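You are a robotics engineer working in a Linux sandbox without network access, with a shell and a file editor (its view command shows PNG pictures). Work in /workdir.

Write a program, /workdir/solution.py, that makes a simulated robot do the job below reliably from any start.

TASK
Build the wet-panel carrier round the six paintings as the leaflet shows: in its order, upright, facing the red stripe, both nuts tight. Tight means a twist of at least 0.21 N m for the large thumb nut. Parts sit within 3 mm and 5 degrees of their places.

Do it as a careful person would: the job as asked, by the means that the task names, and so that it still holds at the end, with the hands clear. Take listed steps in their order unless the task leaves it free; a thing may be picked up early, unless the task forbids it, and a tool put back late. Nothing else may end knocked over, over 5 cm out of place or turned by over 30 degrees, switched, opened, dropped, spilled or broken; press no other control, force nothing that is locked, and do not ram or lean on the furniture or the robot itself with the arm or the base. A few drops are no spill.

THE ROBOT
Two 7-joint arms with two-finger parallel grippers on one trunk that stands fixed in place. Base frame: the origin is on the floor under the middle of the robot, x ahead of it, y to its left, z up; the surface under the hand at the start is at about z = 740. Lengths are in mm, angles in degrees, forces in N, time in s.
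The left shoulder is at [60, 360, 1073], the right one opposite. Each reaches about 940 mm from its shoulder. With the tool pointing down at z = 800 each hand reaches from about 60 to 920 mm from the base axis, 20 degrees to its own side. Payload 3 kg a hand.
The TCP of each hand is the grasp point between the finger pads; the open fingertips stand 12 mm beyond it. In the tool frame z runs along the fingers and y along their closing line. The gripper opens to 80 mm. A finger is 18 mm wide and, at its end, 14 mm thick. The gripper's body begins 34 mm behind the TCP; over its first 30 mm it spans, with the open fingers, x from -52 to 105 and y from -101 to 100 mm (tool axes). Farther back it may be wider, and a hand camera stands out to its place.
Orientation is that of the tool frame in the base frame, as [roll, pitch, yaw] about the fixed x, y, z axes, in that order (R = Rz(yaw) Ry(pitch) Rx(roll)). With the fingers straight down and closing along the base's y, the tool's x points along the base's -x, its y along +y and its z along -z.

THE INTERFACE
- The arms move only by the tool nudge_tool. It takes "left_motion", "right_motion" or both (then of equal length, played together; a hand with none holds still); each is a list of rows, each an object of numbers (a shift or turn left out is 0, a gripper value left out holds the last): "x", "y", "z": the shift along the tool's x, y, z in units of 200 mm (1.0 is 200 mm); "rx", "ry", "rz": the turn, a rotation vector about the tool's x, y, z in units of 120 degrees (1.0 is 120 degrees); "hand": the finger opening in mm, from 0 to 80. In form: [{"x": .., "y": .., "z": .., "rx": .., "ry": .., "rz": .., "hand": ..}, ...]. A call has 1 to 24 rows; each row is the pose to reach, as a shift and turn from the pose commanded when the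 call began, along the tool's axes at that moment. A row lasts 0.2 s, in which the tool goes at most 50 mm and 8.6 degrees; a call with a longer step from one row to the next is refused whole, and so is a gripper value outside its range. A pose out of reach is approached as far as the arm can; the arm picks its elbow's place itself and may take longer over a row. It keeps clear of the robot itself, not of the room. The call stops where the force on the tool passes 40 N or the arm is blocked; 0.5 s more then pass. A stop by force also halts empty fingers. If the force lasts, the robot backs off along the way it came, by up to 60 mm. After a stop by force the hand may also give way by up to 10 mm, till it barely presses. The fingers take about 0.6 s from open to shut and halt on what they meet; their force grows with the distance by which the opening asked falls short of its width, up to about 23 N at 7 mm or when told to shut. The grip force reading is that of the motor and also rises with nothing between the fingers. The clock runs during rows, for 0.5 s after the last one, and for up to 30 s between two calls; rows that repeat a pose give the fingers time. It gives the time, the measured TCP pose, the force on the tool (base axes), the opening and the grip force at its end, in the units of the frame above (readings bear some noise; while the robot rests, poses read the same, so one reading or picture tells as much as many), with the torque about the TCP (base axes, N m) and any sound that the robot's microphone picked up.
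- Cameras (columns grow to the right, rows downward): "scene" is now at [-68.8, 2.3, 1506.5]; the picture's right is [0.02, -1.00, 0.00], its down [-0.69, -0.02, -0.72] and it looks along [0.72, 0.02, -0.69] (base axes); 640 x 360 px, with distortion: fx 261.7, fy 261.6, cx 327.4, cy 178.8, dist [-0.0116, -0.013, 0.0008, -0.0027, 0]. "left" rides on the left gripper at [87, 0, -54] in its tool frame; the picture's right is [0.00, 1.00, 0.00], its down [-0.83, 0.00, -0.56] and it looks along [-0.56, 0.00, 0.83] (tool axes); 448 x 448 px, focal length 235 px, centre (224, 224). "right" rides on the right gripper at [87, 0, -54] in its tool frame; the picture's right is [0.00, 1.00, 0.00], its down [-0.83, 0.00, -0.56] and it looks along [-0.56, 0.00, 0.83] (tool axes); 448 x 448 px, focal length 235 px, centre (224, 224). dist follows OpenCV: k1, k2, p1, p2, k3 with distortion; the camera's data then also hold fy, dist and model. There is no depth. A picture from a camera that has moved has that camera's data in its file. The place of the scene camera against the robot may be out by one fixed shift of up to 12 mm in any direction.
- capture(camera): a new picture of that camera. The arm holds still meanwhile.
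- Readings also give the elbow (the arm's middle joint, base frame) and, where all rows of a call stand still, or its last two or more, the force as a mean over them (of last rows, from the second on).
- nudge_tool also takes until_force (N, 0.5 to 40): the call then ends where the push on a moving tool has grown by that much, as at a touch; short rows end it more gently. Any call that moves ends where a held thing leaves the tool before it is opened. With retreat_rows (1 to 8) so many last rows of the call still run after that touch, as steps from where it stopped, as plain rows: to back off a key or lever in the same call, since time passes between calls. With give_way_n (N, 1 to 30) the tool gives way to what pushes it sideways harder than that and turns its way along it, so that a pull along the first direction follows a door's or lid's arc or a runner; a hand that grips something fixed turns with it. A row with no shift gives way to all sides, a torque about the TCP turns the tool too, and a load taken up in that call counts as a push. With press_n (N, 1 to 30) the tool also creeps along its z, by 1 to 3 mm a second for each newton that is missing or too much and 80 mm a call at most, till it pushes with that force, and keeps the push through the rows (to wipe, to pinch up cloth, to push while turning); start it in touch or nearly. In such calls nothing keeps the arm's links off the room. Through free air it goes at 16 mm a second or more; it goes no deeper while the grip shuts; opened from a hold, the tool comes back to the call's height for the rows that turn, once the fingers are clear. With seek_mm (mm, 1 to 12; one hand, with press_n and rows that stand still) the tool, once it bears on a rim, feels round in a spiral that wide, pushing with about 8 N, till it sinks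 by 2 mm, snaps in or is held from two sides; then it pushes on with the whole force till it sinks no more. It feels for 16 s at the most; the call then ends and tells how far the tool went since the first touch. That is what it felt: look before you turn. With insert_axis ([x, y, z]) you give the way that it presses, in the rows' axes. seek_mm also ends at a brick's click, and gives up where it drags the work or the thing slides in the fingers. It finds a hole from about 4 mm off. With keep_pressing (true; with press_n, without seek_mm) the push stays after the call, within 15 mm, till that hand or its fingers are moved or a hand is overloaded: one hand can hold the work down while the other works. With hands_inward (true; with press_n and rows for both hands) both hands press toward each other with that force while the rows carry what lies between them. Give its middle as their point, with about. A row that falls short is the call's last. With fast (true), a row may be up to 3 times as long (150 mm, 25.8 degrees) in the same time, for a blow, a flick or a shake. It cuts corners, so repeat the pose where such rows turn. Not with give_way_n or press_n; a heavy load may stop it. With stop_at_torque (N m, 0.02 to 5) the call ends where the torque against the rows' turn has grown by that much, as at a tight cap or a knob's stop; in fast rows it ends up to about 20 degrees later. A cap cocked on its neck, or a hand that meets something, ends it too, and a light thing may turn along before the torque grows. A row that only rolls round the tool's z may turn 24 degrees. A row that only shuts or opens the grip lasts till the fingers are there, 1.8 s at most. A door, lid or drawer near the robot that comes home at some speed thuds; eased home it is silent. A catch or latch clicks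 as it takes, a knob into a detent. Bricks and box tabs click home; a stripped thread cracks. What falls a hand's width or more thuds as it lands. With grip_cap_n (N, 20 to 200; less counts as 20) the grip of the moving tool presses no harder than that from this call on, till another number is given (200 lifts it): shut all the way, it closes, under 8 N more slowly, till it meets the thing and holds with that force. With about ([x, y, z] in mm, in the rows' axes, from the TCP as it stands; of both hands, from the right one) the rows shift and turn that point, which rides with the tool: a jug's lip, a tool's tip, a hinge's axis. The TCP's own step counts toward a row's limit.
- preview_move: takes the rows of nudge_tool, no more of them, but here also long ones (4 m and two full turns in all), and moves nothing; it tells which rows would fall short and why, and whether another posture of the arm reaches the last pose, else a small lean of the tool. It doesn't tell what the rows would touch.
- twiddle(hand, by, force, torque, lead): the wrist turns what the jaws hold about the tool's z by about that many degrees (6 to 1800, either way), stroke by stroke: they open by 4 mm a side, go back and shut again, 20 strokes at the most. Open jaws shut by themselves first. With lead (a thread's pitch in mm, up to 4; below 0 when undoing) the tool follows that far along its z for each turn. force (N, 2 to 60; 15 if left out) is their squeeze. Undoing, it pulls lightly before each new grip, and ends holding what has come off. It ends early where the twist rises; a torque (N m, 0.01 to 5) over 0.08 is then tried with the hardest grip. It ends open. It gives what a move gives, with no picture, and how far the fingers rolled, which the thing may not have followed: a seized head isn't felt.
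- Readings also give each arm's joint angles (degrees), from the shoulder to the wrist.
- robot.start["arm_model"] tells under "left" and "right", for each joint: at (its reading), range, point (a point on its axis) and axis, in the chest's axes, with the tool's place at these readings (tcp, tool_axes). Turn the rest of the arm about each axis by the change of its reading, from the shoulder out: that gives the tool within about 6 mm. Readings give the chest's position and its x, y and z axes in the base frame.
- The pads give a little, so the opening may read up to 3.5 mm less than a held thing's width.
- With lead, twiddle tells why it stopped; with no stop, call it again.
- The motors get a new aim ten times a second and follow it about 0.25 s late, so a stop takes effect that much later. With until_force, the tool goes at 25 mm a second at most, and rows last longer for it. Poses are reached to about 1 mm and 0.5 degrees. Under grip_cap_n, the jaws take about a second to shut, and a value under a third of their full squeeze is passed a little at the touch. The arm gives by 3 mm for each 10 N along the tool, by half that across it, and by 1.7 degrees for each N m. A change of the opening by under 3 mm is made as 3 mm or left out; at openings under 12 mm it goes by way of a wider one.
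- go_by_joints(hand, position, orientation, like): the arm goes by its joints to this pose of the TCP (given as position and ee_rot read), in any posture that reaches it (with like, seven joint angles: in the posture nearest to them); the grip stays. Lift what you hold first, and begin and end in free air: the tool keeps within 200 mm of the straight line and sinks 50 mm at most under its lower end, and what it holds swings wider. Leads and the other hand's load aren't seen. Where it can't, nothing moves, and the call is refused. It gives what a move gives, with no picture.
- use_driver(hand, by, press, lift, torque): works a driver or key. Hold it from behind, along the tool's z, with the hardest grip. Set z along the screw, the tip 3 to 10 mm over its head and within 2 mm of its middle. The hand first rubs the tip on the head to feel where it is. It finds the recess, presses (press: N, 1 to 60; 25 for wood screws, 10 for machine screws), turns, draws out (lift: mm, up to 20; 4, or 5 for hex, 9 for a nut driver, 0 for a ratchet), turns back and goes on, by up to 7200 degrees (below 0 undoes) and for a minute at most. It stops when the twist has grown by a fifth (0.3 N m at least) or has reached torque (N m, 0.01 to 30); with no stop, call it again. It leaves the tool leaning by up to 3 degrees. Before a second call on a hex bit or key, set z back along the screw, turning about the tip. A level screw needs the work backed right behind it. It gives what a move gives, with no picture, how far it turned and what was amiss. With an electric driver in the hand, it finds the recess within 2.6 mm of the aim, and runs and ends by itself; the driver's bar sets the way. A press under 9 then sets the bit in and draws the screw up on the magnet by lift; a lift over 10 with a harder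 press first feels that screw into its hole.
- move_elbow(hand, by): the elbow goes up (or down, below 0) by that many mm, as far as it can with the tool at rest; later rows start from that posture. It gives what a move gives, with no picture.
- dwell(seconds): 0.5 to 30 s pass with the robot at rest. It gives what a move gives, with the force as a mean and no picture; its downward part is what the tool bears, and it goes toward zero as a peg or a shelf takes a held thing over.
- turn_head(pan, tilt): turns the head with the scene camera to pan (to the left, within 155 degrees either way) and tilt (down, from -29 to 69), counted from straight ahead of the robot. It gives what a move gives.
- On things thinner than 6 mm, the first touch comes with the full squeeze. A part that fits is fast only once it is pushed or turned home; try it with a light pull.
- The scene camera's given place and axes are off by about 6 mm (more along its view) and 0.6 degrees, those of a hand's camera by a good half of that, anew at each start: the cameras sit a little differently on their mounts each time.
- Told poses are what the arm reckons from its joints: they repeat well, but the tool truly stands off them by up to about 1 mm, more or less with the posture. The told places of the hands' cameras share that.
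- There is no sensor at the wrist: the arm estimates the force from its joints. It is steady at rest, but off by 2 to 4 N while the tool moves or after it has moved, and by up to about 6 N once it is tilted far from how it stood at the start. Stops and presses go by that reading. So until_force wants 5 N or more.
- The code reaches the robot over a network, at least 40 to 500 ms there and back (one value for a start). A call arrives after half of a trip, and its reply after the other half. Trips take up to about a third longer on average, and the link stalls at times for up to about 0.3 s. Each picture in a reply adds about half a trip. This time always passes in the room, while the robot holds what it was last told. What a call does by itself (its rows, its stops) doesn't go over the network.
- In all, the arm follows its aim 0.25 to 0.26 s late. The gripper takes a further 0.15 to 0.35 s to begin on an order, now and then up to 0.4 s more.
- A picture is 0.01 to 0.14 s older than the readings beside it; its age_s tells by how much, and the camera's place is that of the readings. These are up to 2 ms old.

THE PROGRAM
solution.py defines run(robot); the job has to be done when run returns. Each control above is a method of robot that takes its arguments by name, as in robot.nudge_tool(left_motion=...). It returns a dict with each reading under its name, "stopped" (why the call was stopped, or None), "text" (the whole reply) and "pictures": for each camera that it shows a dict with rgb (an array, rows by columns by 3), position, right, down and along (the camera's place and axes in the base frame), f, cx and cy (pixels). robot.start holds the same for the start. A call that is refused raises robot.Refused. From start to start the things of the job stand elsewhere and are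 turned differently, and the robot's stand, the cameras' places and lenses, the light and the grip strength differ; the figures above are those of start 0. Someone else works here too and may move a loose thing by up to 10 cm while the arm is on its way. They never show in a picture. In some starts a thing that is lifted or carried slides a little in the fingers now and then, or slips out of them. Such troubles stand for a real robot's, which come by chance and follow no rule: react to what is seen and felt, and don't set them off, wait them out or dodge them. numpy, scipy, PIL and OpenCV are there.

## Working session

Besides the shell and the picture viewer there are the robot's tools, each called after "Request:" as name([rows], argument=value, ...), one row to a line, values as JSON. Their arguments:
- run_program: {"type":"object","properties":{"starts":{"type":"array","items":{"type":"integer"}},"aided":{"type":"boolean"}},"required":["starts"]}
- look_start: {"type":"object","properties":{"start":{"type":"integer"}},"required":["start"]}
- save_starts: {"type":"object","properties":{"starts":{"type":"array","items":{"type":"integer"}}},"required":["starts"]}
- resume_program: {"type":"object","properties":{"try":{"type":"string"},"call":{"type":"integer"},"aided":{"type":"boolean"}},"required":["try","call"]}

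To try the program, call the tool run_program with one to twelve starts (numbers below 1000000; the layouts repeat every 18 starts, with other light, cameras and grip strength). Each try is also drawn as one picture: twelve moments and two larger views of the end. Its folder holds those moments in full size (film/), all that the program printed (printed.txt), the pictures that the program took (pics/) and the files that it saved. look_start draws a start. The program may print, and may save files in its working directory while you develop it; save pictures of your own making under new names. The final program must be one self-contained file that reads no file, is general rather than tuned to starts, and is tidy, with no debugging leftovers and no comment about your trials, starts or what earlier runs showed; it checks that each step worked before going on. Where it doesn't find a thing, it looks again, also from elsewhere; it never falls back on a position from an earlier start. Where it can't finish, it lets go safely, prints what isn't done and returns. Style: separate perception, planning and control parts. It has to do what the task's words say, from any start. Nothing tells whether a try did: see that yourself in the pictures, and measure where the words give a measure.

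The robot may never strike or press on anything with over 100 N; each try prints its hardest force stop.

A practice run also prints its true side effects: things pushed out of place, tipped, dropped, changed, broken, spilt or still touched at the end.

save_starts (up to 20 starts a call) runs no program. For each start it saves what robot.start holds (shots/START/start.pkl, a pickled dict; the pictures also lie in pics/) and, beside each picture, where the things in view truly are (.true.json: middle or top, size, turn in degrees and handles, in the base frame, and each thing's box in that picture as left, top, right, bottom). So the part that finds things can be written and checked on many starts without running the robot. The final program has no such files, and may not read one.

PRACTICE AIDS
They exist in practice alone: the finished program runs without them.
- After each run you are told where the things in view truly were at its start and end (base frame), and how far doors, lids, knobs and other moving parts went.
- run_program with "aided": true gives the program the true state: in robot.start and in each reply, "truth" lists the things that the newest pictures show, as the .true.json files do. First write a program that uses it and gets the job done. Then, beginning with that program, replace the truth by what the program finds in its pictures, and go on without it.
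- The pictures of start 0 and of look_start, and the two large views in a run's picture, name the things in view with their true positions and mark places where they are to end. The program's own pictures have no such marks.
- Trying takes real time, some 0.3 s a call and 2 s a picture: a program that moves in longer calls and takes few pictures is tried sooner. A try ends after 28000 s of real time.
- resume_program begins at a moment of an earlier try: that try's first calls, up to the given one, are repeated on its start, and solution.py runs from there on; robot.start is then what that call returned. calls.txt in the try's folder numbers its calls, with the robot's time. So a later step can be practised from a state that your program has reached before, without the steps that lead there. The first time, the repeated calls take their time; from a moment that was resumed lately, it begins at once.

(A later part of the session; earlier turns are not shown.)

```bash
cd /workdir; cat src/c_finding.py
```

```text
# =====================================================================================
# Perception: finding the things on the table
# =====================================================================================

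class Overhead:
    """What several views agree on at a given height, as maps seen from above.

    A cell holds a level edge's strength times the cosine and sine of twice its direction,
    so that clutter cancels out, and how far it stands out by the warm colour of wood.
    """

    CELL = 3.0

    def __init__(self, views, area, known, farthest=750.0):
        self.views, self.low, self.farthest = views, np.array(area[0], float), farthest
        self.count = np.ceil((np.array(area[1]) - self.low) / self.CELL).astype(int)
        self.masks = [uncovered(view, known).astype(np.float32) for view in views]
        self.levels = {}

    def level(self, height):
        if height not in self.levels:
            xs, ys = np.meshgrid(*[low + (np.arange(2 * count) - 0.5) * self.CELL / 2
                                   for low, count in zip(self.low, self.count)], indexing="ij")
            points = np.stack([xs, ys, np.full(xs.shape, TABLE + height)], -1)
            total, weights = 0.0, 0.6
            for view, mask in zip(self.views, self.masks):
                pixels, depth = view.project(points)
                distance = np.linalg.norm(points - view.eye[:3, 3], axis=-1)
                weight = view.sample(pixels, mask) * view.shows(pixels) * np.clip((self.farthest - distance) / 250, 0, 1)
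                total = total + weight[..., None] * self._features(view.sample(pixels), depth / view.focal[0])
                weights = weights + weight
            agreed = cv2.resize((total / weights[..., None]).astype(np.float32), tuple(self.count[::-1]),
                                interpolation=cv2.INTER_AREA)
            edges, warm = agreed[..., :2], np.maximum(agreed[..., 2] - 0.3, 0)
            self.levels[height] = np.dstack([cv2.GaussianBlur(edges, (0, 0), 0.6) - 0.7 * cv2.GaussianBlur(edges, (0, 0), 3.5),
                                             cv2.GaussianBlur(warm, (0, 0), 1.0) - cv2.GaussianBlur(warm, (0, 0), 9.0)])
        return self.levels[height]

    def _features(self, image, pixel_size):
        smooth = cv2.GaussianBlur(image @ OPPONENT, (0, 0), 0.7)
        along_x, along_y = (cv2.Sobel(smooth, cv2.CV_32F, *order, scale=0.125) for order in ((0, 1), (1, 0)))
        xx, yy, xy = ((a * b).sum(-1) for a, b in ((along_x, along_x), (along_y, along_y), (along_x, along_y)))
        light = np.abs(smooth[..., 0]) + 25
        contrast = np.sqrt((xx + yy) * 150 / light) * pixel_size / (self.CELL / 2)
        strength = sureness(contrast / 1.6) / (xx + yy + 1e-6)
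        return np.dstack([(yy - xx) * strength, -2 * xy * strength, np.clip(smooth[..., 1] / light * 6 - 0.5, 0, 1)])

    def likely_poses(self, group, count, yaws, rest=frame()):
        """The poses at which a group of parts fits best, the best first. rest is how it lies over a point of the table."""
        marks = landmarks(group, rest)
        pad = int(np.linalg.norm(marks[:, :2], axis=1).max() / self.CELL) + 2
        maps = {height: np.pad(self.level(height), ((pad, pad), (pad, pad), (0, 0))) for height in set(marks[:, 2])}
        peaks = []
        for yaw in yaws:
            cells = np.round(apply(frame(yaw=yaw), marks[:, :3])[:, :2] / self.CELL).astype(int) + pad
            score, answers = np.zeros(self.count, np.float32), {}
            for (i, j), (height, direction) in zip(cells, marks[:, 2:]):
                if (height, direction) not in answers:
                    twice = np.radians(2 * (direction + yaw))
                    answers[height, direction] = maps[height] @ np.float32(Z if direction < 0 else [np.cos(twice), np.sin(twice), 0])
                score += answers[height, direction][i:i + self.count[0], j:j + self.count[1]]
            tops = np.argwhere(score >= cv2.dilate(score, np.ones((7, 7), np.uint8)))
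            tops = tops[np.argsort(-score[tuple(tops.T)])[:count]]
            peaks += [(score[i, j], *(self.low + np.array([i, j]) * self.CELL), yaw) for i, j in tops]
        chosen = []
        for _, *peak in sorted(peaks, reverse=True):
            if all(np.hypot(peak[0] - x, peak[1] - y) > 14 or abs(wrap(peak[2] - yaw)) > 15 for x, y, yaw in chosen):
                chosen.append(peak)
            if len(chosen) == count:
                break
        return [frame(x, y, TABLE, yaw) @ rest for x, y, yaw in chosen]


def uncovered(view, parts):
    """The pixels of a view that show neither the fingers nor one of the parts."""
    mask = np.zeros(view.free.shape, np.uint8)
    for part in parts:
        for box in part.shape.boxes if part.kind == "leaflet" else part.shape.hull:
            pixels, depth = view.project(apply(part.world(view.tools), box_corners(box)))
            if depth.min() > 20:
                cv2.fillConvexPoly(mask, cv2.convexHull(np.round(pixels).astype(np.int32)), 1)
    return view.free & (cv2.dilate(mask, np.ones((3, 3), np.uint8)) == 0)


WOOD = {"wall": list(itertools.product([0], np.linspace(-70, 70, 13), (20, 64, WALL_HEIGHT))),
        "stand": list(itertools.product((-15, 15), np.linspace(-58, 58, 9), [STAND_HEIGHT])),
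        "bar": list(itertools.product(np.linspace(-108, 108, 9), (-16, 16), [BAR_HEIGHT]))}


def landmarks(group, rest):
    """What shows of a group from above: x, y, height and an edge's direction, or -1 for wood."""
    placed = [(rest @ inverse(group[0].world()) @ part.world(), part) for part in group]

    def covered(points):
        return any(crosses(apply(inverse(pose), points), 500 * pose[2:3, :3] + 1e-6, part.shape.boxes).any() for pose, part in placed)

    marks = []
    for pose, part in placed:
        marks += [(*apply(pose, point), -1) for point in WOOD.get(part.kind, ()) if tilt_of(pose) < 1]
        for piece in part.shape.pieces:
            along = pose[:3, :3] @ piece[3:6]
            if abs(along[2]) < 0.4 and (piece[6] > 6.2 or part.kind != "wall"):
                across = unit(np.cross(along, Z))
                middle = apply(pose, piece[:3]) + piece[10] * across
                if not covered(middle + [[-1.5], [1.5]] * across + (2 + abs(piece[10])) * Z):
                    marks.append((*middle, np.round(np.degrees(np.arctan2(along[1], along[0]))) % 180))
    return np.round(np.array(marks) / [1, 1, 4, 1]) * [1, 1, 4, 1]


def new_group(kind):
    """A thing as it stands at the start: the part that is on the table, followed by those that it holds."""
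    base = Part(kind, frame(z=TABLE))
    if kind == "stand":
        return [base, Part("wall", frame(z=STAND_HEIGHT), base)]
    if kind == "rack":
        return [base] + [Part("painting" if slot else "guard", frame(0, y, SLOT_FLOOR), base) for slot, y in enumerate(SLOT_Y)]
    return [base]


MOUNT_SLACK = (3, 3, 4.5, 0.35, 0.35, 0.35)
VIEW_SLACK = (0.5, 0.5, 0.5, 0.06, 0.06, 0.06)
TURNS = {"nut": [0], "rack": range(0, 360, 4), "leaflet": range(-130, -49, 2)}


def sliding(part, shift=3.0, turn=2.0):
    """How far the six values of a part that stands on the table may be off."""
    return shift, shift, 0, 0, 0, turn * (part.kind != "nut")


def group_support(views, scene, group):
    """How well the views bear out a group of parts; its weakest member counts half."""
    shares = []
    for part in group:
        share, amount = support(views, scene, part)
        shares.append((share * amount + 0.3 * 5) / (amount + 5))
    return (np.mean(shares) + min(shares)) / 2


def calibrate(views, scene, tolerances):
    """Fits the cameras' mounts together with the things that stand on the table."""
    freedoms = {part: sliding(part, 4, 3) for part in scene if part.parent is None}
    freedoms.update({view.camera: MOUNT_SLACK for view in views})
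    refine(views, scene, freedoms, tolerances=tolerances)


def find_floor(views, area):
    """Finds the floor with cameras that aren't calibrated yet, and calibrates them on it."""
    floor, cameras, answers = Part("floor", frame(z=TABLE)), {view.camera for view in views}, []
    for floor.pose in Overhead(views, area, []).likely_poses([floor], 3, range(0, 180, 4)):
        for camera in cameras:
            camera.pose = np.eye(4)
        calibrate(views, [floor], (7, 5, 4, 3, 2, 1))
        answers.append((group_support(views, [floor], [floor]), floor.pose, {camera: camera.pose for camera in cameras}))
    DEBUG.append(("floor", [a[:2] for a in answers]))  #dbg
    share, floor.pose, mounts = max(answers, key=lambda answer: answer[0])
    for camera in cameras:
        camera.pose = mounts[camera]
    return floor, share


def locate(group, views, known, overhead, tries=4):
    """Puts a group of parts where the views bear it out best, clear of the known ones. Returns that support."""
    base, scene, answers = group[0], known + group, [(0.0, group[0].pose)]
    taken = Solids.of_parts([part for part in known if part.holder is None])
    flips = (0, 180) if base.kind == "stand" else (0,)
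    for pose in overhead.likely_poses(group, 60, TURNS.get(base.kind, range(0, 180, 4))):
        for flip in flips:
            base.pose = pose @ frame(yaw=flip)
            if Solids.of_parts(group).gap_to(taken) > -5:
                search(views, scene, base, sliding(base, 6, 4), (1.2, 1.2, 1, 1, 1, 1))
                refine(views, scene, {base: sliding(base)}, tolerances=(1.5, 1.0))
                answers.append((group_support(views, scene, group), base.pose))
        if len(answers) > tries * len(flips) and max(share for share, _ in answers) > 0.62:
            break
    DEBUG.append((base.kind, answers[1:]))  #dbg
    share, base.pose = max(answers, key=lambda answer: answer[0])
    return share


def colours_at(views, scene, part, points):
    """The colours of points of a part in each view that shows them, and nan in the others."""
    colours = []
    for view in views:
        spots = apply(part.world(view.tools), points)
        pixels, depth = view.project(spots)
        shown = view.shows(pixels) & ~hidden(spots, view, scene) & (depth > 30) & (depth < 750)
        colours.append(np.where(shown[:, None], view.sample(pixels[None])[0], np.nan))
    return np.array(colours)


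def known_mean(values, default=0.0):
    values = values[np.isfinite(values)]
    return values.mean() if len(values) > 5 else default


def stripe_lead(views, scene, floor):
    """How much redder the floor is along the edge where its stripe should be than along the opposite one."""
    redness = []
    for y in (-78, 78):
        red, green, _ = colours_at(views, scene, floor, [(x, y, FLOOR_TOP + 0.5) for x in range(-50, 51, 5)]).T
        redness.append(known_mean((red - green) / (red + green + 10)))
    return redness[0] - redness[1]


def groove_lead(views, scene, wall):
    """How much more the face that should be grooved is striped at the grooves' pitch than the other face."""
    depths = []
    for x in (8.3, -8.3):
        line = [(x, y, z) for z in (40, 60, 80, 100) for y in np.arange(-72, 72, 2.25)]
        light = np.log(colours_at(views, scene, wall, line).sum(2) + 30).reshape(len(views), 4, 8, 8)
        wave = (light * np.exp(2j * np.pi * np.arange(8) / 8)).mean(3).reshape(len(views), -1)
        depths.append(max(abs(known_mean(row)) for row in wave))
    return depths[0] - depths[1]


def facing(views, part, sign):
    """The views that look at one side of a panel from well off its plane."""
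    return [view for view in views if sign * unit(apply(inverse(part.world(view.tools)), view.eye[:3, 3]))[1] > 0.2]


def faces_backward(views, scene, painting):
    """Whether the side that should be painted is plain, while the other one shows a picture."""
    spreads = []
    for sign in (-1, 1):
        grid = [(x, 2.3 * sign, z) for x in range(-66, 67, 4) for z in range(56, 95, 4)]
        shown = [colours[colours.max(1) < 250] for colours in colours_at(facing(views, painting, sign), scene, painting, grid)]
        spreads.append([(colours / (colours.sum(1, keepdims=True) + 20)).std(0).sum() for colours in shown if len(colours) > 200])
    painting.spreads = spreads  #dbg
    return all(spreads) and max(spreads[0]) < 0.028 and min(spreads[1]) > 2.5 * max(spreads[0])


HUES = {"purple": (280, 25), "blue": (216, 20), "green": (112, 28), "yellow": (48, 10), "orange": (25, 8), "red": (1, 10)}


def name_paintings(views, scene, paintings):
    """Names the paintings after their colours, as seen near their tops, where others shine on them least."""
    shares = []
    for painting in paintings:
        colours = [colours_at(views, scene, painting, [(x, 0, PAINTING_HEIGHT + 0.3) for x in range(-70, 71, 2)])]
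        for sign in (-1, 1):
            grid = [(x, 2.3 * sign, z) for x in range(-68, 69, 4) for z in range(60, 97, 6)]
            colours.append(colours_at(facing(views, painting, sign), scene, painting, grid))
        colours = np.nan_to_num(np.concatenate([some.reshape(-1, 3) for some in colours]))
        hue, saturation, value = cv2.cvtColor(np.float32(colours[None] / 255), cv2.COLOR_RGB2HSV)[0].T
        weight = np.clip(saturation - 0.12, 0, 0.4) * np.minimum(value * 3, 1)
        shares.append([np.exp(-0.5 * (wrap(hue - middle) / width) ** 2) @ weight / (weight.sum() + 1)
                       for middle, width in HUES.values()])
    rows, columns = linear_sum_assignment(-np.log(np.array(shares) + 0.02))
    for row, column in zip(rows, columns):
        paintings[row].name = list(HUES)[column] + " painting"
    DEBUG.append(("colours", np.array(shares)))  #dbg
    return np.array(shares)[rows, columns].min()


WORK_AREA = ((300, -740), (1020, 740))
THINGS = ("rack", "rack", "handle", "bar", "stand", "stand", "nut", "nut")
FOUND = 0.55


def turn_round(part):
    part.pose = part.pose @ frame(yaw=180)


def read_details(views, parts):
    """Settles what the outlines leave open: the sides of the stripe, the grooves and the pictures, and the colours.

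    Returns whether the stripe and the colours were plain to see.
    """
    floor = next(part for part in parts if part.kind == "floor")
    if stripe_lead(views, parts, floor) < 0:
        turn_round(floor)
    for part in parts:
        if part.kind == "wall" and groove_lead(views, parts, part) < -0.08:
            turn_round(part)
        if part.kind == "painting" and faces_backward(views, parts, part):
            turn_round(part)
    clearness = name_paintings(views, parts, [part for part in parts if part.kind == "painting"])
    DEBUG.append(("details", stripe_lead(views, parts, floor), clearness))  #dbg
    return stripe_lead(views, parts, floor) > 0.04 and clearness > 0.15


def first_scene(views):
    """All the things of the job as the views show them, and the names of those that they leave in doubt."""
    floor, share = find_floor(views, WORK_AREA)
    parts, doubts = [floor], [] if share >= FOUND else ["floor"]
    for kind in THINGS:
        group = new_group(kind)
        share = locate(group, views, parts, Overhead(views, WORK_AREA, parts))
        if share < FOUND:
            doubts.append(kind)
            continue
        parts += group
        if kind != "nut":
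            calibrate(views, parts, (2, 1))
    if not doubts and not read_details(views, parts):
        doubts.append("colours")
    leaflet, middle = new_group("leaflet"), floor.pose[:2, 3]
    if locate(leaflet, views, parts, Overhead(views, (middle + (100, -450), middle + (560, 450)), parts, 1000)) > 0.45:
        parts += leaflet
    return parts, doubts


def table_area(views, parts):
    """The corners of a rectangle that is all table: that round the parts, widened to the table's edges where they show."""
    corners = np.concatenate([apply(part.world(), box_corners(np.array(part.shape.bounds)))[:, :2]
                              for part in parts if part.kind != "leaflet"])
    inner = np.array([corners.min(0), corners.max(0)])
    area = inner.copy()
    for side, axis in ((0, 0), (0, 1), (1, 1)):
        outward, strip = 2 * side - 1, inner.copy()
        strip[:, axis] = np.sort(inner[side, axis] + outward * np.array([-15, 285]))
        lines = Overhead(views, strip, parts).level(0)[..., 0] * (2 * axis - 1)
        edges = strip[0, axis] + Overhead.CELL * np.flatnonzero(np.percentile(lines, 35, axis=1 - axis) > 0.15)
        if len(edges):
            area[side, axis] = outward * max((outward * edges).min() - 15, outward * inner[side, axis])
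    return area


def joint_support(views, scene, parts):
    """The share of the edges of all these parts that the views bear out."""
    shares, amounts = np.transpose([support(views, scene, part) for part in parts])
    return shares @ amounts / max(amounts.sum(), 1.0)


def follow_up(views, parts):
    """Fits the known things anew, and looks all over for those that have gone. Returns the ones not found."""
    gone = []
    for base in [part for part in parts if part.parent is None and part.kind != "leaflet"]:
        group, pose = [base] + [part for part in parts if part.base is base and part is not base], base.pose
        search(views, parts, base, sliding(base, 9, 5), (1.2, 1.2, 1, 1, 1, 1))
        refine(views, parts, {base: sliding(base)}, tolerances=(1.5, 1.0))
        DEBUG.append(("follow", base.kind, joint_support(views, parts, group)))  #dbg
        if joint_support(views, parts, group) < FOUND:
            base.pose = pose
            gone.append(group)
    for group in list(gone):
        known, pose = [part for part in parts if not any(part in missing for missing in gone)], group[0].pose
        locate(group, views, known, Overhead(views, WORK_AREA, known))
        if joint_support(views, known + group, group) < FOUND:
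            group[0].pose = pose
            continue
        gone.remove(group)
        if group[0].kind == "floor" and stripe_lead(views, parts, group[0]) < 0:
            turn_round(group[0])
    return [group[0] for group in gone]


# The ways in which a part that has fallen may lie, and the heights of the table, the holders and the carrier under it.
ATTITUDES = {"painting": [frame(roll=roll) for roll in (0, 20, 40, 60, 77, 90)] + [frame(pitch=8, roll=90)],
             "guard": [frame(roll=roll) for roll in (0, 30, 60, 90)] + [frame(pitch=8, roll=90)],
             "wall": [frame(pitch=pitch) for pitch in (0, 81, 90, 99, -81, -90, -99)],
             "bar": [frame(), frame(roll=180)], "handle": [frame(), frame(roll=100)], "nut": [frame()]}
LEVELS = (0, 18)
ANYHOW = (6, 6, 6, 6, 6, 4)


def holder_places(parts, part):
    """The places in the racks or on the stands that a part may have dropped into, each as a holder and a pose on it."""
    if part.kind == "wall":
        places = [(stand, frame(z=STAND_HEIGHT, yaw=yaw)) for stand in of_kind(parts, "stand") for yaw in (0, 180)]
    else:
        places = [(rack, frame(0, y, SLOT_FLOOR)) for rack in of_kind(parts, "rack") for y in SLOT_Y if part.kind in PANELS]
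    return [(holder, pose) for holder, pose in places
            if not any(thing is not part and thing.parent is holder and abs(thing.pose[1, 3] - pose[1, 3]) < 10 for thing in parts)]


def at_rest(part, others):
    """Whether a part lies on the table or on the other solids, and not in them."""
    solids = Solids([(part.pose, part.shape.boxes)])
    return -4 < min(solids.lowest() - TABLE, solids.gap_to(others)) < 4


def find_fallen(views, parts, part):
    """Puts a part that may have fallen where the views bear it out best. Returns that support."""
    start, answers = part.world(), []
    views = sorted(views, key=lambda view: -glimpse(view, start[:3, 3]))[:6]
    others = Solids((thing.world(), thing.shape.boxes) for thing in parts if thing is not part)

    def weigh(bonus=0.0):
        answers.append((evidence(views, parts, part) + bonus, part.parent, part.pose))

    for part.parent, pose in holder_places(parts, part):
        for shift in range(-40, 41, 20) if part.kind in PANELS else [0]:
            part.pose = pose @ frame(x=shift)
            search(views, parts, part, (10, 0, 0, 4, 0, 0) if part.kind in PANELS else (0, 0, 0, 0, 0, 0), (1, 1, 1, 0.5, 1, 1))
            weigh()
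    part.parent = None
    overhead = Overhead(views, (start[:2, 3] - 230, start[:2, 3] + 230), [])
    for attitude, level in itertools.product(ATTITUDES[part.kind], LEVELS):
        rest = raised(attitude, level - Solids([(attitude, part.shape.boxes)]).lowest())
        tried = 0
        for part.pose in overhead.likely_poses([part], 40, range(0, 360, 4), rest):
            if Solids([(part.pose, part.shape.boxes)]).gap_to(others) > -9:
                refine(views, parts, {part: ANYHOW}, tolerances=(4, 3, 2, 1))
                if at_rest(part, others):
                    weigh()
                tried += 1
            if tried == 4:
                break
    DEBUG.append(("fallen", answers))  #dbg
    _, part.parent, part.pose = max(answers, key=lambda answer: answer[0])
    return support(views, parts, part)[0]


def glimpse(view, point):
    """How large things at a point appear in a view; 0 if it doesn't show the point."""
    pixel, depth = view.project(point[None])
    return float(view.shows(pixel, 25)[0]) / np.linalg.norm(point - view.eye[:3, 3]) * (depth[0] > 30)


DEBUG = []  #dbg
```

```bash
cd /workdir; cat src/d_geometry.py src/f_control.py
```

```text
# =====================================================================================
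# Planning: reach and clearance
# =====================================================================================

SIDE = {"left": 1.0, "right": -1.0}
DOWN = np.diag([-1.0, 1.0, -1.0, 1.0])


def tool_pose(x, y, z, yaw=0.0, lean=0.0):
    """A tool that points down. At yaw 0 its camera looks along x; a lean lowers the camera's side."""
    return frame(x, y, z, yaw, -lean) @ DOWN


PARK = {hand: tool_pose(330, 620 * SIDE[hand], 1100) for hand in HANDS}


def shoulder(hand):
    return np.array([60.0, 360.0 * SIDE[hand], 1073.0])


def swing_and_yaw(hand, pose):
    """The tool's lean as a rotation vector, and its yaw counted the way round that the wrist allows."""
    axis = np.cross(-Z, pose[:3, 2])
    swing = unit(axis + 1e-12) * np.degrees(np.arctan2(np.linalg.norm(axis), -pose[2, 2]))
    yaw = yaw_of(from_twist(np.r_[0, 0, 0, -swing]) @ pose @ DOWN)
    away = pose[:3, 3] - shoulder(hand)
    middle = np.degrees(np.arctan2(away[1], away[0])) - 45 * SIDE[hand]
    return swing, middle + wrap(yaw - middle)


def forearm(hand, pose):
    """The wrist's middle and the way from it to the flange, with the elbow up."""
    along = pose[:3, 2]
    flange = pose[:3, 3] - 207 * along
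    heading = unit((flange - shoulder(hand)) * [1, 1, 0]) - 0.45 * Z
    outward = unit(heading - (heading @ along) * along)
    return flange - 88 * outward, outward, unit(heading)


def reach_left(hand, pose):
    """How much is to spare at the nearest of the arm's limits, in mm; a degree of a joint counts as 3.

    A stretched arm rolls its tool farther than the wrist alone can, by swinging its elbow aside.
    """
    wrist, outward, heading = forearm(hand, pose)
    along = pose[:3, 2]
    stretch = np.linalg.norm(wrist - shoulder(hand))
    roll = np.degrees(np.arctan2(-pose[:3, 1] @ outward, -pose[:3, 0] @ outward))
    bend = np.degrees(np.arccos(heading @ along))
    beyond = abs(wrap(roll + 45 * SIDE[hand])) - 160
    rolling = min(max(stretch - 470, 0) / 6, 24) - beyond
    return min(719 - stretch - 1.5 * max(beyond, 0), stretch - 230, 3 * rolling, 3 * (bend - 12))


def blend(hand, start, end, share):
    """A pose on the straight way between two poses of a tool."""
    (swing0, yaw0), (swing1, yaw1) = swing_and_yaw(hand, start), swing_and_yaw(hand, end)
    if np.linalg.norm(to_twist(inverse(start) @ end)[3:]) < 25:
        yaw1 = yaw0 + wrap(yaw1 - yaw0)
    place = start[:3, 3] + share * (end[:3, 3] - start[:3, 3])
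    return from_twist(np.r_[place, swing0 + share * (swing1 - swing0)]) @ frame(yaw=yaw0 + share * (yaw1 - yaw0)) @ DOWN


def way(hand, poses, step, turn):
    """Poses along the given ones, at most a step and a turn apart; the first is left out."""
    result = []
    for start, end in zip(poses, poses[1:]):
        sample = np.abs(to_twist(inverse(start) @ blend(hand, start, end, 0.01))) * 100
        count = int(np.ceil(max(np.linalg.norm(sample[:3]) / step, np.linalg.norm(sample[3:]) / turn, 1e-3)))
        result += [blend(hand, start, end, (k + 1) / count) for k in range(count)]
    return result


class Linkage:
    """The joints of one arm."""

    def __init__(self, model, chest):
        self.at, self.limits = np.array(model["at"]), np.array(model["range"])
        self.points, self.axes = apply(chest, model["point"]), unit(np.array(model["axis"]) @ chest[:3, :3].T)
        tool = np.eye(4)
        tool[:3, :3], tool[:3, 3] = Rotation.from_matrix(np.transpose(model["tool_axes"])).as_matrix(), model["tcp"]
        self.tool = chest @ tool

    def forward(self, angles):
        """The tool's pose at these joint angles, and its shift and turn for a degree of each joint."""
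        turns = Rotation.from_rotvec(self.axes * (angles - self.at)[:, None], degrees=True).as_matrix()
        chain, points, axes = np.eye(4), [], []
        for turn, point, axis in zip(turns, self.points, self.axes):
            points.append(apply(chain, point))
            axes.append(chain[:3, :3] @ axis)
            chain = chain @ np.r_[np.c_[turn, point - turn @ point], [[0, 0, 0, 1]]]
        pose = chain @ self.tool
        return pose, np.c_[np.radians(np.cross(axes, pose[:3, 3] - np.array(points))), axes].T

    def easy_posture(self, hand, pose):
        """The joint angles for a pose, with the elbow as nearly above the line from shoulder to wrist as the roll allows."""
        angles = np.array([0.0, 10, 0, 115, 0, 55, 0])
        for goal in way(hand, [self.forward(angles)[0], pose], 150.0, 25.0) + [pose] * 4:
            self._approach(angles, goal, fixed=2)
        excess = angles[6] - np.clip(angles[6], self.limits[6, 0] + 1, self.limits[6, 1] - 1)
        for share in [1 / 8] * 8 + [0] * 3 if excess else []:
            angles[6] -= share * excess
            self._approach(angles, pose, fixed=6)
        return np.clip(angles, *self.limits.T)

    def _approach(self, angles, goal, fixed):
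        now, rates = self.forward(angles)
        miss = np.r_[goal[:3, 3] - now[:3, 3], to_twist(goal @ inverse(now))[3:]]
        rates[:, fixed] = 0
        angles += np.linalg.solve(rates.T @ rates + 0.001 * np.eye(7), rates.T @ miss)


class Solids:
    """Boxes placed in the room."""

    def __init__(self, placed):
        placed = list(placed) or [(frame(z=-1000), np.zeros((1, 2, 3)))]
        self.middle = np.concatenate([apply(pose, boxes.mean(1)) for pose, boxes in placed])
        self.half = np.concatenate([(boxes[:, 1] - boxes[:, 0]) / 2 for _, boxes in placed])
        self.axes = np.concatenate([np.tile(pose[:3, :3].T, (len(boxes), 1, 1)) for pose, boxes in placed])

    @classmethod
    def of_parts(cls, parts, tools=None):
        return cls((part.world(tools), part.shape.hull) for part in parts)

    def lowest(self):
        return (self.middle[:, 2] - (np.abs(self.axes[:, :, 2]) * self.half).sum(1)).min()

    def gap_to(self, other, enough=60.0):
        """The gap to other solids, never taken too large and no larger than enough; below 0 they overlap."""
        offset = other.middle[None] - self.middle[:, None]
        radii = np.linalg.norm(self.half, axis=1)[:, None] + np.linalg.norm(other.half, axis=1)
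        i, j = np.nonzero(np.linalg.norm(offset, axis=2) < radii + enough)
        if not len(i):
            return enough
        mine, theirs = self.axes[i], other.axes[j]
        crossed = np.cross(mine[:, :, None], theirs[:, None]).reshape(-1, 9, 3)
        size = np.linalg.norm(crossed, axis=2, keepdims=True)
        tests = np.concatenate([mine, theirs, crossed / np.maximum(size, 1e-3)], axis=1)
        spans = [(np.abs(tests @ axes.transpose(0, 2, 1)) * half[:, None]).sum(2)
                 for axes, half in ((mine, self.half[i]), (theirs, other.half[j]))]
        apart = np.abs((tests * offset[i, j][:, None]).sum(2)) - spans[0] - spans[1]
        apart[:, 6:][size[..., 0] < 1e-3] = -1e3
        return min(apart.max(1).min(), enough)


def arm_boxes(hand, pose):
    """The wrist and the forearm, roughly."""
    wrist = forearm(hand, pose)[0]
    line = wrist - shoulder(hand)
    length = np.clip(np.linalg.norm(line), 200, 718)
    ahead = (length ** 2 + 327 ** 2 - 393 ** 2) / (2 * length)
    rise = np.arctan2(line[2], np.hypot(*line[:2])) - np.arctan2(np.sqrt(327 ** 2 - ahead ** 2), length - ahead)
    link = frame(*wrist, np.degrees(np.arctan2(line[1], line[0])), -np.degrees(rise))
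    return [(pose, np.array([[(-50, -50, -290), (50, 50, -215)]], float)),
            (link, np.array([[(-393, -70, -55), (55, 70, 55)]], float))]


def other(hand):
    return HANDS[1 - HANDS.index(hand)]


class Room:
    """What one hand, and what it holds, has to keep clear of."""

    def __init__(self, hand, parts, tools, gaps, neighbours=None):
        """neighbours are the poses of the other hand to reckon with; its present one if left out."""
        self.hand, self.gap = hand, gaps[hand]
        self.load = [part for part in parts if part.holder == hand]
        self.things = Solids.of_parts([part for part in parts if part.holder is None])
        second, placed = other(hand), []
        for pose in [tools[second]] if neighbours is None else neighbours:
            placed += [(pose, finger_boxes(gaps[second])), (pose, PALM_BOXES)] + arm_boxes(second, pose)
            placed += [(part.world({second: pose}), part.shape.hull) for part in parts if part.holder == second]
        self.neighbour = Solids(placed)

    def spare(self, pose, gap=None, loaded=True):
        """The room left at a pose from the things, from the other arm less a margin, and from the well-known table."""
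        placed = [(pose, finger_boxes(self.gap if gap is None else gap)), (pose, PALM_BOXES)]
        placed += [(part.world({self.hand: pose}), part.shape.hull) for part in self.load if loaded]
        solids = Solids(placed + arm_boxes(self.hand, pose))
        height = solids.lowest() - TABLE
        return min(solids.gap_to(self.things), solids.gap_to(self.neighbour) - 10, 10 * height, height + 10)

    def clear(self, poses, wanted):
        return all(self.spare(pose) >= wanted for pose in poses)

    def routes(self, start, goal, linkage, angles):
        """Ways to a goal over the top of things, the lowest first: a rise, a swing and a descent.

        Each is given as the two poses aloft and the joint angles to swing to, or None for a straight swing.
        """
        near = min(self.spare(start) - 2, self.spare(goal) - 2, 15.0)
        for margin, by_joints in ((35.0, True), (25.0, False), (12.0, True), (5.0, False)):
            for height in np.arange(min(start[2, 3], goal[2, 3]), 1200, 40):
                first, last = self._aloft(start, height), self._aloft(goal, height)
                posture = linkage.easy_posture(self.hand, last) if by_joints else None
                if by_joints:
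                    shares = np.linspace(0, 1, int(np.abs(posture - angles).max() / 4) + 3)
                    leaving = angles + linkage.easy_posture(self.hand, first) - linkage.easy_posture(self.hand, start)
                    swing = [linkage.forward(leaving + share * (posture - leaving))[0] for share in shares]
                else:
                    swing = way(self.hand, [first, last], 25.0, 10.0)
                ends = way(self.hand, [start, first], 15.0, 10.0) + way(self.hand, [goal, last], 15.0, 10.0)
                if self.clear(swing, margin) and self.clear(ends, min(near, margin)):
                    yield first, last, posture
                    break

    def _aloft(self, pose, height):
        """The pose raised to a height and, if need be, drawn in toward the shoulder."""
        pose = raised(pose, max(height - pose[2, 3], 0))
        line = forearm(self.hand, pose)[0] - shoulder(self.hand)
        return frame(*(-unit(line * [1, 1, 0]) * 1.2 * max(np.linalg.norm(line) - 712, 0))) @ pose


def look_pose(target, distance, heading, elevation):
    """The tool pose from which its camera looks at a point, with that heading and from that angle above."""
    pose = tool_pose(0, 0, 0, heading, 55.8 - elevation)
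    eye = pose @ CAMERA_MOUNT
    pose[:3, 3] = np.asarray(target) - distance * eye[:3, 2] - eye[:3, 3]
    return pose


def viewpoints(room, target, headings, distances=(250, 300, 350), elevations=(32, 42, 55)):
    """Tool poses from which the hand can look at a point, the best first; headings are the best ways to look."""
    choices = itertools.product(headings, (0, -18, 18, -36, 36), enumerate(distances), enumerate(elevations))
    for heading, off, (_, distance), (_, elevation) in sorted(choices, key=lambda c: abs(c[1]) / 20 + c[2][0] + c[3][0]):
        pose = look_pose(target, distance, heading + off, elevation)
        if reach_left(room.hand, pose) > 15 and pose[0, 3] > 280 and room.spare(pose, 80) > 20:
            yield pose


# =====================================================================================
# Control
# =====================================================================================

class Trouble(Exception):
    """A step didn't go as planned."""


class Missing(Trouble):
    """A thing isn't where it was last seen."""


class Arms:
    """Moves the two hands and keeps their latest readings."""

    ROWS = 22

    def __init__(self, robot):
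        self.robot = robot
        self.cameras = {name: Camera(name) for name in HANDS}
        chest = np.eye(4)
        chest[:3, :3], chest[:3, 3] = np.transpose(robot.start["chest axes"]), robot.start["chest position"]
        self.linkages = {hand: Linkage(robot.start["arm_model"][hand], chest) for hand in HANDS}
        self.aims = {}
        self._read(robot.start)

    def _read(self, reply):
        self.reply, self.stopped = reply, bool(reply.get("stopped"))
        self.tools = {hand: frame(*reply[hand + "_position"], *reply[hand + "_ee_rot"][::-1]) for hand in HANDS}
        self.gaps = {hand: reply[hand + "_finger_gap"] for hand in HANDS}
        self.angles = {hand: np.array(reply[hand + "_joint angles"], float) for hand in HANDS}
        self.forces = {hand: np.array(reply[hand + "_contact_force"], float) for hand in HANDS}
        for hand, tool in self.tools.items():
            miss = to_twist(inverse(self.aims.get(hand, tool)) @ tool)
            if hand not in self.aims or np.linalg.norm(miss[:3]) > 3 or np.linalg.norm(miss[3:]) > 1:
                self.aims[hand] = tool

    def _nudge(self, hand, poses, gap=None, **options):
        rows = []
        for pose in poses:
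            values = to_twist(inverse(self.aims[hand]) @ pose) / [200, 200, 200, 120, 120, 120]
            rows.append(dict(zip(("x", "y", "z", "rx", "ry", "rz"), map(float, values))))
            if gap is not None:
                rows[-1]["hand"] = float(gap)
        reply = self.robot.nudge_tool(**{hand + "_motion": rows}, **options)
        start, self.aims[hand] = self.aims[hand], poses[-1]
        self._read(reply)
        if self.stopped or "press_n" in options:
            self.aims[hand] = self.tools[hand]
        if self.stopped and "until_force" in options:
            line = poses[-1][:3, 3] - start[:3, 3]
            share = (self.tools[hand][:3, 3] - start[:3, 3]) @ line / max(line @ line, 1e-6)
            self.aims[hand] = blend(hand, start, poses[-1], np.clip(share, 0, 1))

    def follow(self, hand, poses, step=45.0, turn=7.5, gap=None, **options):
        """Takes the tool through the poses. False if a stop ended the move."""
        rows = way(hand, [self.aims[hand]] + list(poses), step, turn)
        for first in range(0, len(rows), self.ROWS):
            if first and self.aims[hand] is not rows[first - 1]:
                raise Trouble(f"the {hand} hand fell short")
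            self._nudge(hand, rows[first:first + self.ROWS], gap, **options)
            if self.stopped:
                return False
        return True

    def move(self, hand, *poses, **options):
        """A move through free air, which has to arrive."""
        if not self.follow(hand, poses, **options):
            raise Trouble(f"the {hand} hand was stopped on its way")
        if np.linalg.norm(self.tools[hand][:3, 3] - poses[-1][:3, 3]) > 6:
            raise Trouble(f"the {hand} hand fell short")

    def swing(self, hand, pose, posture):
        """A move by the joints. False if the robot refuses it."""
        angles = Rotation.from_matrix(pose[:3, :3]).as_euler("xyz", degrees=True)
        try:
            reply = self.robot.go_by_joints(hand=hand, position=pose[:3, 3].tolist(), orientation=angles.tolist(),
                                            like=posture.tolist())
        except self.robot.Refused:
            return False
        self.aims[hand] = pose
        self._read(reply)
        if self.stopped:
            raise Trouble(f"the {hand} hand was stopped on its way")
        return True

    def travel(self, room, goal, gap=None):
        """Takes a hand to a pose anywhere in its reach."""
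        hand = room.hand
        if room.spare(goal, gap) < 0:
            raise Trouble(f"there is no room for the {hand} hand")
        if np.abs(to_twist(inverse(self.aims[hand]) @ goal) / [8, 8, 8, 1, 1, 1]).max() < 12:
            if room.clear(way(hand, [self.aims[hand], goal], 15.0, 10.0), min(room.spare(goal) - 2, 15)):
                return self.move(hand, goal, gap=gap)
        for first, last, posture in room.routes(self.aims[hand], goal, self.linkages[hand], self.angles[hand]):
            if np.abs(first - self.aims[hand]).max() > 2:
                self.move(hand, first)
            if posture is None:
                self.move(hand, last)
            if posture is None or self.swing(hand, last, posture):
                return self.move(hand, goal, gap=gap)
        raise Trouble(f"the {hand} hand has no clear way")

    def feel(self, hand, pose, force=6.0, step=4.0):
        """Moves gently toward a pose. True if the tool met something first."""
        return not self.follow(hand, [pose], step=step, turn=2.0, until_force=force)

    def settle(self, hand, pose, point=(0, 0, 0), tolerance=0.25, tries=8):
        """Brings a point of the tool over its goal. The joints land in small steps, so the aim is varied till one fits."""
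        aim = pose
        for attempt in range(tries):
            self.move(hand, raised(aim, 1.2 * (attempt % 2)), step=15.0, turn=3.0)
            miss = (apply(self.tools[hand], point) - apply(pose, point)) * [1, 1, 0]
            if np.linalg.norm(miss) < tolerance:
                break
            aim = frame(*(-0.6 * miss)) @ aim
        self.aims[hand] = self.tools[hand]

    def press_down(self, hand, depth, force=8.0, step=1.5):
        """Lowers the tool by a depth, and follows where a chamfer leads it aside. Returns the depth left to go."""
        bottom = self.tools[hand][2, 3] - depth
        for _ in range(5):
            before = self.tools[hand][2, 3]
            if not self.feel(hand, raised(self.aims[hand], bottom - self.aims[hand][2, 3]), force, step):
                break
            if before - self.tools[hand][2, 3] < 0.7:
                break
            aside = (self.tools[hand][:3, 3] - self.aims[hand][:3, 3]) * [1, 1, 0]
            self.follow(hand, [frame(*aside) @ self.aims[hand]])
        return self.tools[hand][2, 3] - bottom

    def seek(self, hand):
        """Feels round for a hole while pressing lightly."""
        self._nudge(hand, [self.aims[hand]] * 3, press_n=6.0, seek_mm=5.0)

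    def twiddle(self, hand, angle):
        """Screws what lies between the fingers down by an angle. True if the twist rose first."""
        self._read(self.robot.twiddle(hand=hand, by=angle, force=10.0, lead=1.0))
        self.aims[hand] = self.tools[hand]
        return self.stopped

    def grip(self, hand, gap):
        self._nudge(hand, [self.aims[hand]], gap)
        return self.gaps[hand]

    def rest(self, seconds=0.5):
        self._read(self.robot.dwell(seconds=seconds))

    def picture(self, name):
        self.rest()
        picture = self.robot.capture(camera=name)["pictures"][name]
        return View(self.cameras[name], picture, self.tools, self.gaps)
```

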